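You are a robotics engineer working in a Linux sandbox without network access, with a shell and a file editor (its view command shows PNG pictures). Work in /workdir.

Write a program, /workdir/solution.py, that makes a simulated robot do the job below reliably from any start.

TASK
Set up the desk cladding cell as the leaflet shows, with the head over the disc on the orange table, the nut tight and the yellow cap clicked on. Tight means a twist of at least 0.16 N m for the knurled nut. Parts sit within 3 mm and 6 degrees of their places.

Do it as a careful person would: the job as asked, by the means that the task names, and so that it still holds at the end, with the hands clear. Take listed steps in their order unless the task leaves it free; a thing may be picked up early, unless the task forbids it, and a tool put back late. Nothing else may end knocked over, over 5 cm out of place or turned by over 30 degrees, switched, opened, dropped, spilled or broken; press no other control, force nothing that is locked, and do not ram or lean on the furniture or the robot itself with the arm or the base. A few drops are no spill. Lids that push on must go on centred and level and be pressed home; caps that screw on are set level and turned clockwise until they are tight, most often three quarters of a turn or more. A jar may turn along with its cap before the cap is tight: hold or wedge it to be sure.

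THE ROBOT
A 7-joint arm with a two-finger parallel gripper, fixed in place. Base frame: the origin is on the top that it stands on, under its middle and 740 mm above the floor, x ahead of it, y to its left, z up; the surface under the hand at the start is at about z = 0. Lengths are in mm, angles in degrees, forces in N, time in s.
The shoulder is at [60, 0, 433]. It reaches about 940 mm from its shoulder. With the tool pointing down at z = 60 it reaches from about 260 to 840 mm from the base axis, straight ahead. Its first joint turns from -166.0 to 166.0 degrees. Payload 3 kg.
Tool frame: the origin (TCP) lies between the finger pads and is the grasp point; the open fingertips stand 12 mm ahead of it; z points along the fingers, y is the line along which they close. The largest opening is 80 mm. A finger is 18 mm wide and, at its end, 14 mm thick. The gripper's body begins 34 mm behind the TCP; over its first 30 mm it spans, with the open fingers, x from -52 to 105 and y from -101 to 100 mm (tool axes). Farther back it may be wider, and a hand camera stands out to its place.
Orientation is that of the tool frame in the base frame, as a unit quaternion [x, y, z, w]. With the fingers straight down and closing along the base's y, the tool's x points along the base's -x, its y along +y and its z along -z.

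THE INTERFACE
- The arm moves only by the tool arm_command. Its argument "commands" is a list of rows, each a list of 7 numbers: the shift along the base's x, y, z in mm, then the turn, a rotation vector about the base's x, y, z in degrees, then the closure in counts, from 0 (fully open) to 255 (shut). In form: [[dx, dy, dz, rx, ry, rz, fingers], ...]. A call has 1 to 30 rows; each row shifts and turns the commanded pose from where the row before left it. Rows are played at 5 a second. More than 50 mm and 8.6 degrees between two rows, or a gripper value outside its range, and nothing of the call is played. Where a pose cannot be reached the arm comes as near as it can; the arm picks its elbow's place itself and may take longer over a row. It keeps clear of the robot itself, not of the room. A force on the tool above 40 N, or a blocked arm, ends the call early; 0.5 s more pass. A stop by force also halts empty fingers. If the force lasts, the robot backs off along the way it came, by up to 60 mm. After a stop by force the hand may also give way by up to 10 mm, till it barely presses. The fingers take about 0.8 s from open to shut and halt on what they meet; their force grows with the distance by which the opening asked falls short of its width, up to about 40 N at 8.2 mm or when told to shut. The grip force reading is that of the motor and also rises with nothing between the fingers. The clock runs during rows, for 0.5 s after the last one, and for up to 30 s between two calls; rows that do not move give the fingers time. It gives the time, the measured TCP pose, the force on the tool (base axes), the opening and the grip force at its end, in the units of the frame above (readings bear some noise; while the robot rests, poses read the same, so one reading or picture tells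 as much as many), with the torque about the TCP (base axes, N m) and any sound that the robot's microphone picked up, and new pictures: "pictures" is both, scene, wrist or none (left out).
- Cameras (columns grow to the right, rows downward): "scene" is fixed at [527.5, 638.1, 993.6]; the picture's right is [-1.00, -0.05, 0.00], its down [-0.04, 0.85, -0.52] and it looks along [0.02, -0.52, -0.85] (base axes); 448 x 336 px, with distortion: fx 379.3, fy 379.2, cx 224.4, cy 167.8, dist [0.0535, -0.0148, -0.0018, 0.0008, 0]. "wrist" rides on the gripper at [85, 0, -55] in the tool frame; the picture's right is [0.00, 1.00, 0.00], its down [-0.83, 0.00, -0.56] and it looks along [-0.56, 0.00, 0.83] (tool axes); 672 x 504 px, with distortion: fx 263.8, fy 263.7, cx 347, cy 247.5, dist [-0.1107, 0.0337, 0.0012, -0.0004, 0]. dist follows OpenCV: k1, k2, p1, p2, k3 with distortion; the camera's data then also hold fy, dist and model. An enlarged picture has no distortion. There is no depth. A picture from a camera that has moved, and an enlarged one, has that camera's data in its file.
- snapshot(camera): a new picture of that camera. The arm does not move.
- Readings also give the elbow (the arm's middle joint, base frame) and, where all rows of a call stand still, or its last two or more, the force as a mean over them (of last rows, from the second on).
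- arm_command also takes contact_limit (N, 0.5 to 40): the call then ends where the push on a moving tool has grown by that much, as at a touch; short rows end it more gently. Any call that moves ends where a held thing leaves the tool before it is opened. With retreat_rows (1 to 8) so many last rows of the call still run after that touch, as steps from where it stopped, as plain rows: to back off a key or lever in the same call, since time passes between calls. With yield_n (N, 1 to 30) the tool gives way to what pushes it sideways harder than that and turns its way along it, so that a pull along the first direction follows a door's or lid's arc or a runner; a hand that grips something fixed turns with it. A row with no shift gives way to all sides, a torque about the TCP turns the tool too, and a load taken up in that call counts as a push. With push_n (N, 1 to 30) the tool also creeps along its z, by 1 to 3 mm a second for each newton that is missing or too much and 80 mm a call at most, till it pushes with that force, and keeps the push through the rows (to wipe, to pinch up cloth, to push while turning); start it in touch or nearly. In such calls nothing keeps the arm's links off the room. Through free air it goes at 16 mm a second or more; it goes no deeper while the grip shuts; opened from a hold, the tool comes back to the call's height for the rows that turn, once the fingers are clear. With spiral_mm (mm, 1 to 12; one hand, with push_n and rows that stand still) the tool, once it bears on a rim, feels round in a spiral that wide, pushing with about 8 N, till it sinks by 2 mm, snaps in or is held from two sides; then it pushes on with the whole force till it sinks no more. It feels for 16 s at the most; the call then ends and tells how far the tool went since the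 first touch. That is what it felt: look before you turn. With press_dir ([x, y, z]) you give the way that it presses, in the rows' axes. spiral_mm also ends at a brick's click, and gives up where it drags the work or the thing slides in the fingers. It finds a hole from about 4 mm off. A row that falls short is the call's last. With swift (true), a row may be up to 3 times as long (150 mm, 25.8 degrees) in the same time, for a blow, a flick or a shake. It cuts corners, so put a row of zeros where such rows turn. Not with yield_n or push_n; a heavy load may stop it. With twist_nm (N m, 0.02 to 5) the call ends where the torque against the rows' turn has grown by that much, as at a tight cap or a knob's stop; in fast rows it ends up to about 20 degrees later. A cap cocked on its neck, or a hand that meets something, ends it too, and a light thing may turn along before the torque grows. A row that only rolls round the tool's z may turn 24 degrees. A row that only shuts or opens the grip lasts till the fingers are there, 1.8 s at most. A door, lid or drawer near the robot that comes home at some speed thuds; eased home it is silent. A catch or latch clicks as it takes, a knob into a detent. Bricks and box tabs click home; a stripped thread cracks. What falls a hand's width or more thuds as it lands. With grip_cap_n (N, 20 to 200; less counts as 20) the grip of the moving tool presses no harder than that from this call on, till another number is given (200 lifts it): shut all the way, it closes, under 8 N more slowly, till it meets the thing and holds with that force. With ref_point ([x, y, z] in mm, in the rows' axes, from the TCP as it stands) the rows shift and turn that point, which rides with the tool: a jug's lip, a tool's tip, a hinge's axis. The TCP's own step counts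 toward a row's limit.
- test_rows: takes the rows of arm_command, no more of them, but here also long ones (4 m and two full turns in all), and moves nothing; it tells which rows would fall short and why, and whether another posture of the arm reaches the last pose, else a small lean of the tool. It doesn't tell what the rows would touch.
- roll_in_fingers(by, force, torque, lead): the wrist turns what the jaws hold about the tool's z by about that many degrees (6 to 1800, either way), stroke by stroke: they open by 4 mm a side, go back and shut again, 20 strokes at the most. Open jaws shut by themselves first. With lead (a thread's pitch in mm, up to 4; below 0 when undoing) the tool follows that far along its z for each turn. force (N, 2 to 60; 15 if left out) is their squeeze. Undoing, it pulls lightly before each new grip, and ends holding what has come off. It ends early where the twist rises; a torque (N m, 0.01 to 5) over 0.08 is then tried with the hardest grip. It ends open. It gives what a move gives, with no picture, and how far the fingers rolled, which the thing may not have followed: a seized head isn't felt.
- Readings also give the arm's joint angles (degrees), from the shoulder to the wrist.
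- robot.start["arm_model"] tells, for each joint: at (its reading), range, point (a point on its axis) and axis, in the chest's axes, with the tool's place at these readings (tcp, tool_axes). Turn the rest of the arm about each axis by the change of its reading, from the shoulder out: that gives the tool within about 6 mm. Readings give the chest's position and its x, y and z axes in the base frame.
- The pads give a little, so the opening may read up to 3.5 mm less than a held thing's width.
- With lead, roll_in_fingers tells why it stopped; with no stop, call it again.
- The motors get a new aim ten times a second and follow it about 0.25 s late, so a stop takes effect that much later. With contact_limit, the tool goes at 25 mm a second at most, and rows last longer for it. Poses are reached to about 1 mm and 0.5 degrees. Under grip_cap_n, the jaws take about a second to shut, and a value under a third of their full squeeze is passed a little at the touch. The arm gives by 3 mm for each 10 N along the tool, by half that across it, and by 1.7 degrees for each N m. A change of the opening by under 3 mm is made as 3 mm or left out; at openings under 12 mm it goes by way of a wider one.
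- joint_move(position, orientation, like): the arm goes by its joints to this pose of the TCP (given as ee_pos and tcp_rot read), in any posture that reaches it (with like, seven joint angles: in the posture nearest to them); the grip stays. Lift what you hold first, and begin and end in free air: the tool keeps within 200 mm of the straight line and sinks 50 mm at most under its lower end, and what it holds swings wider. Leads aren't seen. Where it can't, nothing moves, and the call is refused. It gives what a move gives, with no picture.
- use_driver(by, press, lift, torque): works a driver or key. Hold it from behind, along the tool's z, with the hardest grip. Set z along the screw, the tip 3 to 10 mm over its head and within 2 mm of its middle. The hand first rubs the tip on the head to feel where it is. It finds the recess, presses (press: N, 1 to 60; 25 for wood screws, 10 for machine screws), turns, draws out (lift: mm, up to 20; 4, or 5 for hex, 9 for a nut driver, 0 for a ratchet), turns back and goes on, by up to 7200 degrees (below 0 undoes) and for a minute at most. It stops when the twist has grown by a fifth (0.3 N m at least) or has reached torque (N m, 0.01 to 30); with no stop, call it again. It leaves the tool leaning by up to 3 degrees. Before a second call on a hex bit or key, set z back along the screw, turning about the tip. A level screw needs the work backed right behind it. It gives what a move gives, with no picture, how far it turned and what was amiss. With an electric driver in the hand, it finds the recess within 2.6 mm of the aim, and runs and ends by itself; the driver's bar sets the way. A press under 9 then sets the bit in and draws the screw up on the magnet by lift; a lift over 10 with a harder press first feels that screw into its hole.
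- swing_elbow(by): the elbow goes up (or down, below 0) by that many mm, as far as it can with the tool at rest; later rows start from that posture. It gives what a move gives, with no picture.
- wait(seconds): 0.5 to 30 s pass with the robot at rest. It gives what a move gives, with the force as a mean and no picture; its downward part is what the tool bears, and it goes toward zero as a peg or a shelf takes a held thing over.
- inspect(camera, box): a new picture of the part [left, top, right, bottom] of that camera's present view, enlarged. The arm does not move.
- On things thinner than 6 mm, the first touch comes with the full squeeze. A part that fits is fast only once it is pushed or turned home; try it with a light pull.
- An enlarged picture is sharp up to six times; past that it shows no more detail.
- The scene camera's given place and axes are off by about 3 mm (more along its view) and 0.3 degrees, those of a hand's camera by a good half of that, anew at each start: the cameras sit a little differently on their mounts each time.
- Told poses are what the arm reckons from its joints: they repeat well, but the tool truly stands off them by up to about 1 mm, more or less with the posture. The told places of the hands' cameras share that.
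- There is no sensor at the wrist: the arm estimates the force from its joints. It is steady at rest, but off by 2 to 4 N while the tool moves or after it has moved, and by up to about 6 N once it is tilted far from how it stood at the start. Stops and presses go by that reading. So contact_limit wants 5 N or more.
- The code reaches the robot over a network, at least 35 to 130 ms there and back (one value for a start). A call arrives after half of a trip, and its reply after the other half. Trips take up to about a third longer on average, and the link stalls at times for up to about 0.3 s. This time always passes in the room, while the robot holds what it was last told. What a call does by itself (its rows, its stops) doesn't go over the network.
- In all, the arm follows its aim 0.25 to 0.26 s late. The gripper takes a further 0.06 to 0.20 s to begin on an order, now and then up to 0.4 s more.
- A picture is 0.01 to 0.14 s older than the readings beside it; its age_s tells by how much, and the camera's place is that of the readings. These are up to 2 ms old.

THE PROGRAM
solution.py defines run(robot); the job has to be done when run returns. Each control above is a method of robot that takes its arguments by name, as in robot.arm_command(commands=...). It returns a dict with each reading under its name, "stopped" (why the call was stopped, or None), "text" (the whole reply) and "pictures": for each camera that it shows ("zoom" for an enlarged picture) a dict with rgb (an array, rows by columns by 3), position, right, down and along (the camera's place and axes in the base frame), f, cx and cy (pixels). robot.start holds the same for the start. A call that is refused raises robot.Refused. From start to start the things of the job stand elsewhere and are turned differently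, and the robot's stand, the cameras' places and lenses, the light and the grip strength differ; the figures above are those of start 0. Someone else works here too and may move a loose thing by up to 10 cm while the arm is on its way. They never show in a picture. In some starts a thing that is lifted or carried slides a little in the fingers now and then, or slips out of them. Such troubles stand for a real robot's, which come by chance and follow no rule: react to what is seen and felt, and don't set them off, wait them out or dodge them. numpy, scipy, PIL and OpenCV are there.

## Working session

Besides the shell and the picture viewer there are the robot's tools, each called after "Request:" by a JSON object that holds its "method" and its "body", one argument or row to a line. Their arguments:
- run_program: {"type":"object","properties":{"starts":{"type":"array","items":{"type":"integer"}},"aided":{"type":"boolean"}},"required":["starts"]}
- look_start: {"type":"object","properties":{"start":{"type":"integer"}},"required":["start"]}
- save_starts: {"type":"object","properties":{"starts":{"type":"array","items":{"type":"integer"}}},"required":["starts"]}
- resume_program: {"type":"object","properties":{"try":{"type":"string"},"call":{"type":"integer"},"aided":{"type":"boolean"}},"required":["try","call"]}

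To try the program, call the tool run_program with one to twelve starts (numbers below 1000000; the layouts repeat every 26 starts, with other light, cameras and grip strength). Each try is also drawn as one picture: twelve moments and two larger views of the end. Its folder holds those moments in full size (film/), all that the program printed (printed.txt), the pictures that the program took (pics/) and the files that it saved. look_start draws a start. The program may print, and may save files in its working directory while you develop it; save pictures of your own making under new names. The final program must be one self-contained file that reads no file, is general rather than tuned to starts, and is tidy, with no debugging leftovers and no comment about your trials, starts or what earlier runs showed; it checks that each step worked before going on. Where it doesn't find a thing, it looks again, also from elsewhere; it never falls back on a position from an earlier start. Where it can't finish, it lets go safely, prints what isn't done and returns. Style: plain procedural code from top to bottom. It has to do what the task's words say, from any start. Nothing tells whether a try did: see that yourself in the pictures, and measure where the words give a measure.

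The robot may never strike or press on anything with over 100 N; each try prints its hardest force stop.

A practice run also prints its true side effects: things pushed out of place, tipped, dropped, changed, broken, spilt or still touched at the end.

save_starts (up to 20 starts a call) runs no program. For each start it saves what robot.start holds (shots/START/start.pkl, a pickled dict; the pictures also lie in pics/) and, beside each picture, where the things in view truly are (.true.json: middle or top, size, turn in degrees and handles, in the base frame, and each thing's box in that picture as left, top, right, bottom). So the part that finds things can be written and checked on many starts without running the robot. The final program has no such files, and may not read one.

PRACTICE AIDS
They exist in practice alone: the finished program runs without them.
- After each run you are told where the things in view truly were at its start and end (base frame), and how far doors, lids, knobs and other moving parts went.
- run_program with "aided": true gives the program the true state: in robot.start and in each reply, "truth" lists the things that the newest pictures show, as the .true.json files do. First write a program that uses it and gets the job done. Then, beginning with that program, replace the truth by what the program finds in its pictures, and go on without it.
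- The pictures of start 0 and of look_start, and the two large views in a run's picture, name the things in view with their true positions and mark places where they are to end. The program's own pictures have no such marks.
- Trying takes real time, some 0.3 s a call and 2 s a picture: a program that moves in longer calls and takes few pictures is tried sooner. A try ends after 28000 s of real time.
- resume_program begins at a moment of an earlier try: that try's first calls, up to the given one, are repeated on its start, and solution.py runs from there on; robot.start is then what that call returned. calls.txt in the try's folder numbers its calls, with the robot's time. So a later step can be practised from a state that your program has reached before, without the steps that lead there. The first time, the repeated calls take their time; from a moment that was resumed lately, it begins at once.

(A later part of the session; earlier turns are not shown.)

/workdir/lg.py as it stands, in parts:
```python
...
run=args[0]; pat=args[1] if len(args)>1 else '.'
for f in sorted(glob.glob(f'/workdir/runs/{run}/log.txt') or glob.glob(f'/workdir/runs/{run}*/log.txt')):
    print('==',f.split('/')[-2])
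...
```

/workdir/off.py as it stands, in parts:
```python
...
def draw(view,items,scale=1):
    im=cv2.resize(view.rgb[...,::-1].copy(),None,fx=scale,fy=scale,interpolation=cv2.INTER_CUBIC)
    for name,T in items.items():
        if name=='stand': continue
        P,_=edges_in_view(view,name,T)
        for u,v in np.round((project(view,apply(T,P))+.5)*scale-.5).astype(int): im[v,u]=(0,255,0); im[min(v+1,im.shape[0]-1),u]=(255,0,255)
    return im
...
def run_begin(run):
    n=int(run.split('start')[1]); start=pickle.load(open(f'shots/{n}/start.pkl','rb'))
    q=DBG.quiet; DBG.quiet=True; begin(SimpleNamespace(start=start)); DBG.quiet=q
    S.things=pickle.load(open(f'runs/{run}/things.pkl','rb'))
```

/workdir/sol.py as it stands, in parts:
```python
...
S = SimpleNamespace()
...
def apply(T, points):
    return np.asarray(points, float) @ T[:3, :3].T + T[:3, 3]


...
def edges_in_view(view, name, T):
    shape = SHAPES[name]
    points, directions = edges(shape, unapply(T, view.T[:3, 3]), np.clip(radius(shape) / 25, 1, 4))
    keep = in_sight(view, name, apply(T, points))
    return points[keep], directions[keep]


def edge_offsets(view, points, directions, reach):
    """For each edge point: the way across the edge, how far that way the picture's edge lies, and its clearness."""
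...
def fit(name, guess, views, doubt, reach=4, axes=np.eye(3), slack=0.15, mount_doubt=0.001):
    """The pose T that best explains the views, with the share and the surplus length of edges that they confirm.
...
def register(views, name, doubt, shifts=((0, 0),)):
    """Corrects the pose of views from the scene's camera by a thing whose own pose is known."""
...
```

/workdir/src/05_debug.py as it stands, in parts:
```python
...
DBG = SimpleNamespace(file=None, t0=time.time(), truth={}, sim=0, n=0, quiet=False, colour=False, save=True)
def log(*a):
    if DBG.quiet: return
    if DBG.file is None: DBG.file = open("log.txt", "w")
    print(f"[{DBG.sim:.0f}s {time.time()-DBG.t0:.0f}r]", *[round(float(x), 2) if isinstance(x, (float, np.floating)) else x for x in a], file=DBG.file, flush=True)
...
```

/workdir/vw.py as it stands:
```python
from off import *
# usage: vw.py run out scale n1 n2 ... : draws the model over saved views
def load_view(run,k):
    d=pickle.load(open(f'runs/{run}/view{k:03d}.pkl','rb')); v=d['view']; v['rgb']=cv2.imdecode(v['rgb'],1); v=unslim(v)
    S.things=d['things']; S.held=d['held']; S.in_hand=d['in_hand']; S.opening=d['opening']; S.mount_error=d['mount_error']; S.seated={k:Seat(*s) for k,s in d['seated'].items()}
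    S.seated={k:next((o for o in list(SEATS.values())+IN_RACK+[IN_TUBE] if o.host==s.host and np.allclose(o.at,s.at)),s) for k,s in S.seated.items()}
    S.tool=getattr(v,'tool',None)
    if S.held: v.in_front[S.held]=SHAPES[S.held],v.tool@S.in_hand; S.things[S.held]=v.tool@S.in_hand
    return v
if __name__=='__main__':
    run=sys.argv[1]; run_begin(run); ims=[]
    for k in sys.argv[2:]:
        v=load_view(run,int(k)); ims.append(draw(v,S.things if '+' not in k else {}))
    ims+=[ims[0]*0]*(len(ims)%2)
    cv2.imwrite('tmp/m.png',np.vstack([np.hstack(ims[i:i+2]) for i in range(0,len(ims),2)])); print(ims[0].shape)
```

View /workdir/tmp/m.png

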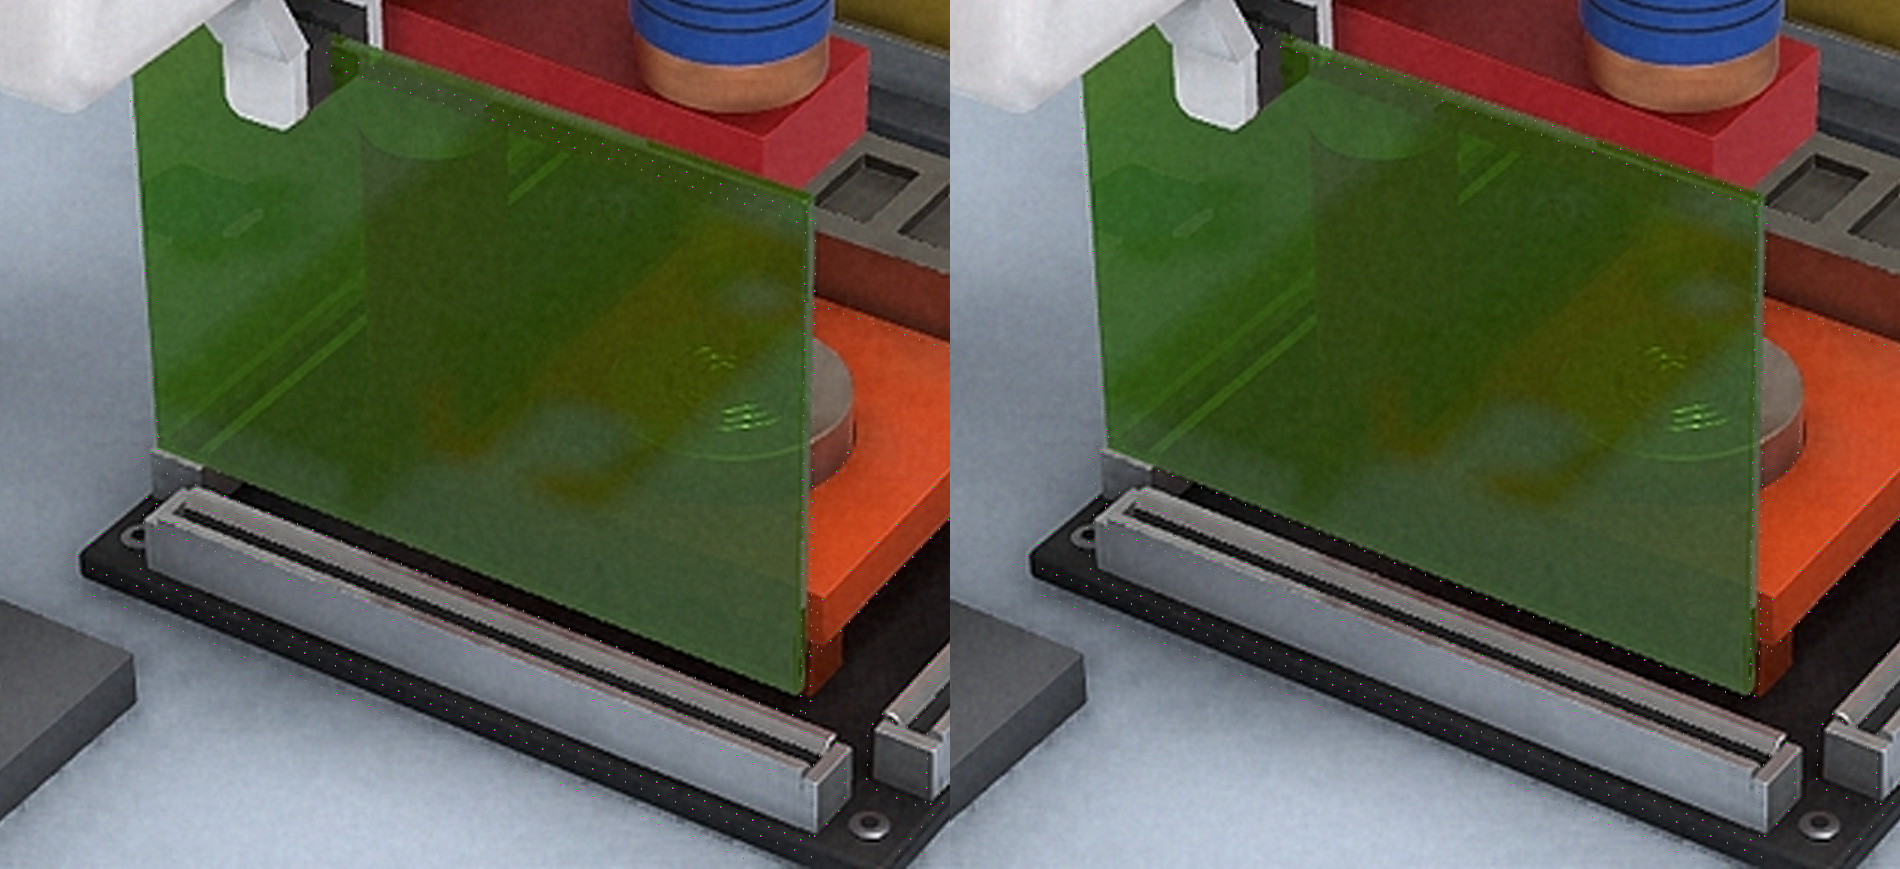

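```bash
cd /workdir && python3 lg.py 017 'register plate' 0:60 | cut -c1-60; cat > t18.py <<'E'
from vw import *
import re
# residuals of the plate model's edges, grouped by edge, over scene and wrist views
DBG.quiet=True
acc={}
for run in '017_start0','017_start5','017_start8','017_start4':
    run_begin(run); n=0
    ks=[int(m) for m in re.findall(r'view (\d+)',open(f'runs/{run}/log.txt').read())]
    for k in ks[5:17]+ks[17::5]:
        v=load_view(run,k); DBG.quiet=True
        if 'plate' not in S.things: continue
        P,_=edges_in_view(v,'plate',S.things['plate'])
        if len(P)<500: continue
        scene=v.slack>0
        if scene:
            register([v],'plate',2,[(x,y) for x in (-3,0,3) for y in (-3,0,3)]); T=S.things['plate']
        r=fit('plate',S.things['plate'],[v],[3,3,2,.5,.5,1],3,slack=.01) if not scene else fit('plate',T,[SimpleNamespace(**{**vars(v),'slack':0})],[1,1,1,.3,.3,.3],2,slack=.01)
        if r.share<.5: continue
        n+=1; P,D=edges_in_view(v,'plate',r.T); ac,off,w=edge_offsets(v,apply(r.T,P),D@r.T[:3,:3].T,2.5); ac=ac@r.T[:3,:3]
        for p,d,a,o,ww in zip(P,D,ac,off,w):
            ax=np.argmax(np.abs(d))
            if abs(d[ax])<.999 or ax==2: continue
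            j=1-ax; key=('xy'[j],round(float(p[j]),1),round(float(p[2]),1))
            acc.setdefault(key,[]).append((a[j],a[2],o,ww))
    print(run,n)
for key in sorted(acc):
    A=np.array(acc[key])
    if len(A)<120: continue
    w=A[:,3]; s=np.linalg.solve((A[:,:2]*w[:,None]).T@A[:,:2]+np.eye(2)*.02*w.sum(),(A[:,:2]*w[:,None]).T@A[:,2])
    print(key,len(A),'w%.2f'%w.mean(),s.round(1),end=' | ')
E
python3 t18.py
```

```text
== 017_start0
32 register plate 0.73 [2.76 10.53 -2.63] [-545 6 -718 -1175
== 017_start4
35 register plate 0.72 [4.37 -6.69 0.2] [-1078 -975 -604 -24
== 017_start5
31 register plate 0.51 [11. 5.39 4.08] [-1 228 -824 -758 -98
== 017_start8
35 register plate 0.49 [-5.8 3.76 6.29] [-763 -840 -677 -827
017_start0 19
017_start5 12
017_start8 23
017_start4 14
('x', -107.5, 0.0) 1026 w0.95 [0.1 0.2] | ('x', -107.5, 8.0) 1338 w0.33 [-0.3 -0.5] | ('x', -105.4, 8.0) 1011 w0.82 [ 0.2 -0.4] | ('x', -105.4, 24.0) 1864 w0.69 [-0.1 -0.1] | ('x', -102.4, 24.0) 1849 w0.77 [ 0.2 -0. ] | ('x', -100.8, 8.0) 614 w0.36 [-0.1 -1.6] | ('x', -100.8, 20.0) 2982 w0.79 [-0.  -0.3] | ('x', -95.2, 8.0) 697 w0.48 [ 0.1 -0.4] | ('x', -95.2, 20.0) 3338 w0.79 [-0.1  0.3] | ('x', -93.6, 24.0) 1852 w0.76 [-0.2  0.2] | ('x', -90.6, 8.0) 817 w0.58 [-0.2 -0.2] | ('x', -90.6, 24.0) 1918 w0.86 [ 0.2 -0.2] | ('x', -89.6, 24.0) 229 w0.42 [-0.1 -0.7] | ('x', -86.4, 24.0) 157 w0.52 [ 0.3 -0.6] | ('x', -72.0, 30.0) 1157 w0.95 [0.1 0. ] | ('x', -72.0, 44.0) 1952 w0.83 [-0.1 -0.2] | ('x', -50.7, 38.0) 144 w0.46 [-0.1  0.3] | ('x', -50.7, 44.0) 502 w0.89 [ 0.  -0.4] | ('x', 6.7, 38.0) 229 w0.62 [ 0.2 -0.3] | ('x', 6.7, 44.0) 393 w0.84 [ 0.  -0.4] | ('x', 28.0, 30.0) 467 w0.49 [-0.5 -0.7] | ('x', 28.0, 44.0) 1626 w0.88 [ 0.1 -0.2] | ('x', 50.0, 141.0) 200 w0.78 [-0.   0.3] | ('x', 66.0, 141.0)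 172 w0.71 [ 0.2 -0. ] | ('x', 86.4, 20.0) 126 w0.69 [-0.5  0.8] | ('x', 86.4, 24.0) 154 w0.32 [-0.4  0.5] | ('x', 89.6, 24.0) 228 w0.46 [ 0.2 -1.2] | ('x', 90.6, 8.0) 1265 w0.84 [ 0.1 -0. ] | ('x', 90.6, 24.0) 1412 w0.83 [-0.2 -0.2] | ('x', 93.6, 24.0) 1367 w0.69 [ 0.3 -0.2] | ('x', 95.2, 8.0) 128 w0.28 [-0.4  0.9] | ('x', 95.2, 20.0) 1578 w0.74 [0.  0.3] | ('x', 100.8, 8.0) 670 w0.66 [ 0.1 -0.2] | ('x', 100.8, 20.0) 2650 w0.73 [-0.3  0.6] | ('x', 102.4, 24.0) 1327 w0.66 [-0.1  0.1] | ('x', 105.4, 24.0) 1379 w0.74 [ 0.3 -0.5] | ('x', 107.5, 0.0) 123 w0.53 [-0.5  0.1] | ('x', 107.5, 8.0) 757 w0.60 [-0.2 -0.6] | ('y', -116.0, 0.0) 238 w0.84 [0.2 0.1] | ('y', -116.0, 8.0) 914 w0.69 [0.2 0.1] | ('y', -112.4, 8.0) 219 w0.98 [0. 0.] | ('y', -112.4, 24.0) 1775 w0.62 [-0.1 -0.1] | ('y', -109.4, 24.0) 1721 w0.76 [ 0.1 -0. ] | ('y', -107.8, 8.0) 447 w0.24 [-0.2 -0.8] | ('y', -107.8, 20.0) 2750 w0.69 [0.  0.1] | ('y', -102.2, 20.0) 1342 w0.85 [ 0.  -0.2] | ('y', -100.6, 24.0) 1570 w0.77 [-0.2  0.1] | ('y', -97.6, 8.0) 981 w0.46 [0.  0.2] | ('y', -97.6, 24.0) 1560 w0.78 [ 0.1 -0.3] | ('y', -89.6, 24.0) 221 w0.44 [-0.1 -0.8] | ('y', -86.4, 20.0) 128 w0.67 [0.3 0.5] | ('y', -86.4, 24.0) 147 w0.32 [0.2 0.2] | ('y', -80.0, 30.0) 200 w0.85 [0.  0.2] | ('y', -80.0, 44.0) 1095 w0.86 [-0.1 -0. ] | ('y', -64.7, 38.0) 400 w0.69 [-0.1 -0.2] | ('y', -64.7, 44.0) 490 w0.90 [-0.  -0.2] | ('y', -19.3, 38.0) 155 w0.76 [ 0.1 -0.2] | ('y', -19.3, 44.0) 564 w0.82 [ 0.1 -0.1] | ('y', 30.0, 141.0) 134 w0.70 [-0.   0.3] | ('y', 46.0, 141.0) 200 w0.71 [-0.1  0.1] | ('y', 80.0, 30.0) 787 w0.79 [-0.1 -0. ] | ('y', 80.0, 44.0) 1247 w0.81 [ 0.1 -0.2] | ('y', 86.4, 24.0) 139 w0.46 [-0.3 -0.7] | ('y', 89.6, 8.0) 135 w0.53 [-0.   0.1] | ('y', 89.6, 24.0) 212 w0.50 [ 0. -0.] | ('y', 97.6, 8.0) 664 w0.61 [ 0.1 -0.1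] | ('y', 97.6, 24.0) 2035 w0.87 [-0.2 -0.2] | ('y', 100.6, 24.0) 1987 w0.63 [0.3 0.2] | ('y', 102.2, 8.0) 590 w0.31 [0.3 0.5] | ('y', 102.2, 20.0) 3470 w0.66 [-0.1  0.2] | ('y', 107.8, 8.0) 495 w0.18 [-0.2 -0.5] | ('y', 107.8, 20.0) 2390 w0.86 [0. 0.] | ('y', 109.4, 24.0) 1970 w0.86 [-0.1 -0.1] | ('y', 112.4, 8.0) 1171 w0.73 [-0.  -0.1] | ('y', 112.4, 24.0) 2066 w0.67 [ 0.1 -0.2] | ('y', 116.0, 0.0) 1209 w0.45 [-0.5  0.2] | ('y', 116.0, 8.0) 1582 w0.48 [ 0.1 -0.2] | 
```

```bash
cd /workdir && cat > t19.py <<'E'
from vw import *
ims=[]
for run in '017_start5','017_start8':
    run_begin(run); vs=[load_view(run,k) for k in range(7,18,2)]; load_view(run,18)
    print([len(edges_in_view(v,'plate',S.things['plate'])[0]) for v in vs])
    vs=sorted(vs,key=lambda v:len(edges_in_view(v,'plate',S.things['plate'])[0]))[-2:]
    t=time.time(); DBG.quiet=True; register(vs,'plate',3,product((-10,-5,0,5,10),repeat=2)); DBG.quiet=False; print(time.time()-t)
    for i in range(3): register(vs,'plate',3)
    register(vs[:1],'plate',1); register(vs[1:],'plate',1)
    ims.append(draw(vs[1],{'plate':S.things['plate']},2))
cv2.imwrite('tmp/m.png',np.hstack(ims))
E
python3 t19.py
```

```text
[1749, 2085, 2085, 2085, 823, 1609]
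11.174479246139526
[0s 13r] register plate 0.53 [0.03 0.   0.03] [328]
[0s 13r] register plate 0.53 [-0.01  0.01 -0.12] [321]
[0s 13r] register plate 0.53 [-0.01  0.   -0.07] [320]
[0s 14r] register plate 0.54 [ 0.06 -0.05  0.29] [176]
[0s 14r] register plate 0.53 [ 0.06 -0.05  0.31] [165]
[2047, 1765, 1765, 1765, 1765, 1765]
6.2735655307769775
[0s 21r] register plate 0.65 [ 0.98 -0.84  4.61] [362]
[0s 21r] register plate 0.66 [-0.03 -0.    0.03] [387]
[0s 22r] register plate 0.66 [-0.01  0.   -0.06] [389]
[0s 22r] register plate 0.68 [ 0.   -0.   -0.01] [408]
[0s 22r] register plate 0.16 [ 0.37 -0.28  0.03] [-22]Traceback (most recent call last):
  File "/workdir/t19.py", line 11, in <module>
    cv2.imwrite('tmp/m.png',np.hstack(ims))
                            ~~~~~~~~~^^^^^
    return _nx.concatenate(arrs, 1, dtype=dtype, casting=casting)
           ~~~~~~~~~~~~~~~^^^^^^^^^^^^^^^^^^^^^^^^^^^^^^^^^^^^^^^
ValueError: all the input array dimensions except for the concatenation axis must match exactly, but along dimension 0, the array at index 0 has size 666 and the array at index 1 has size 1012
```

View /workdir/tmp/m.png

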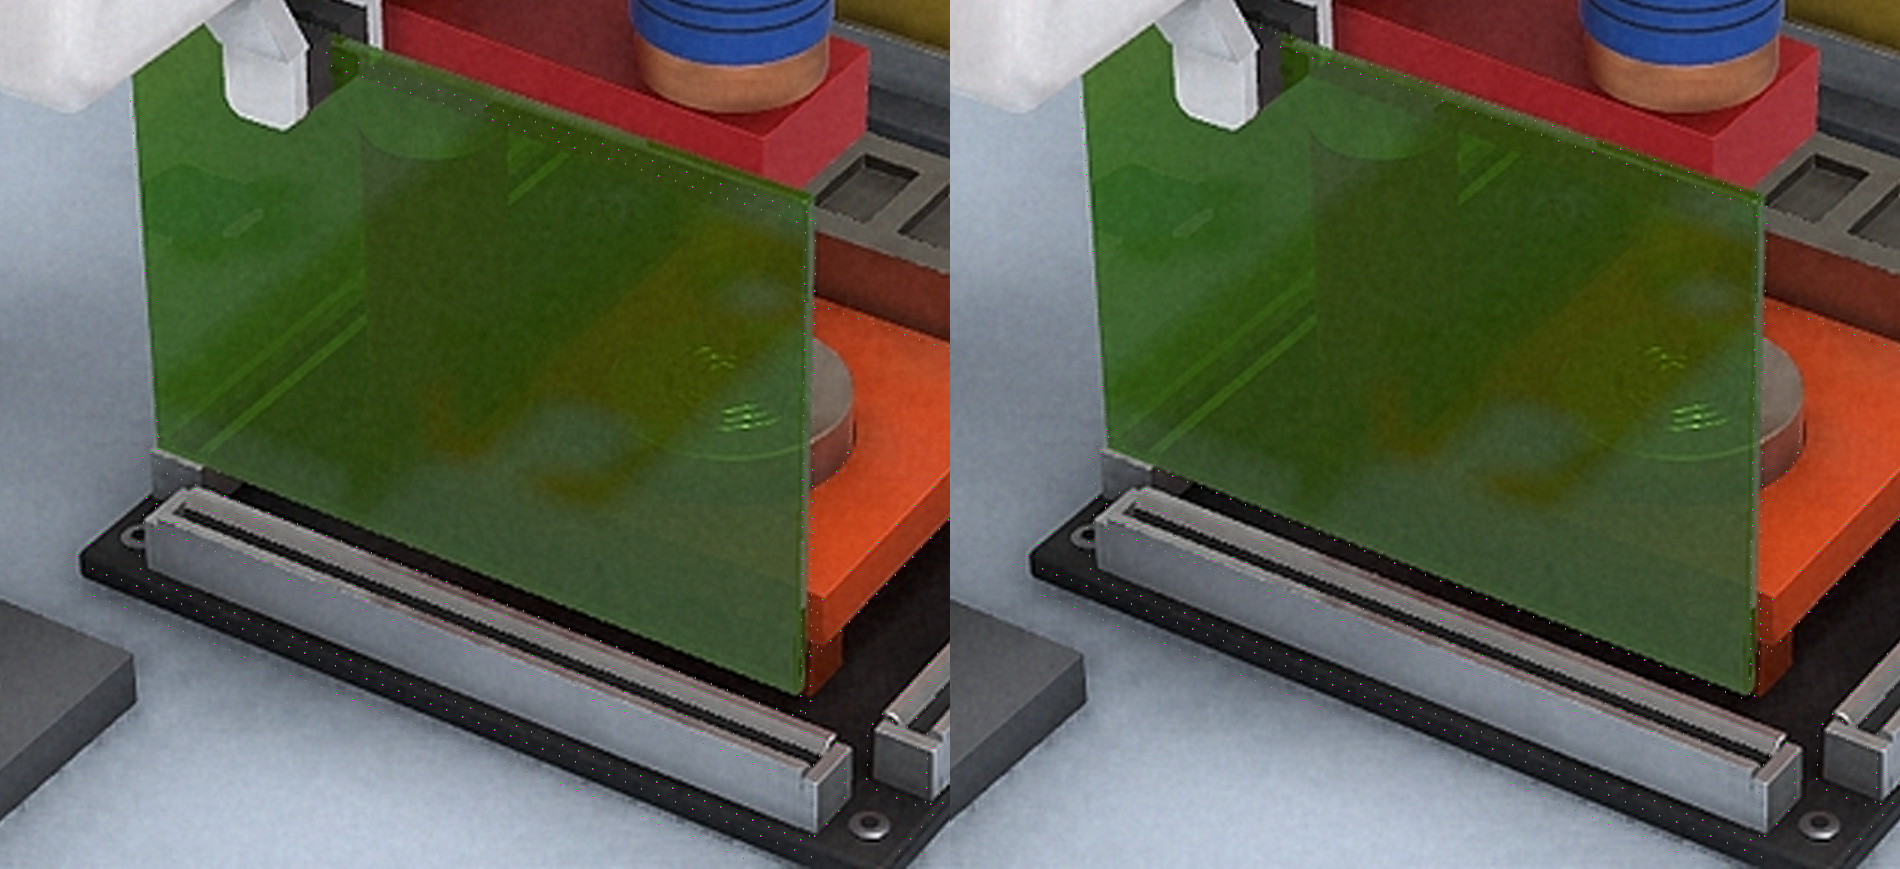

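```bash
cd /workdir && wc -l src/*
```

```text
   48 src/05_debug.py
  202 src/10_geometry.py
  115 src/20_things.py
  272 src/30_arm.py
  101 src/40_pictures.py
  240 src/50_fitting.py
  170 src/60_planning.py
  245 src/70_handling.py
  175 src/80_job.py
 1568 total
```

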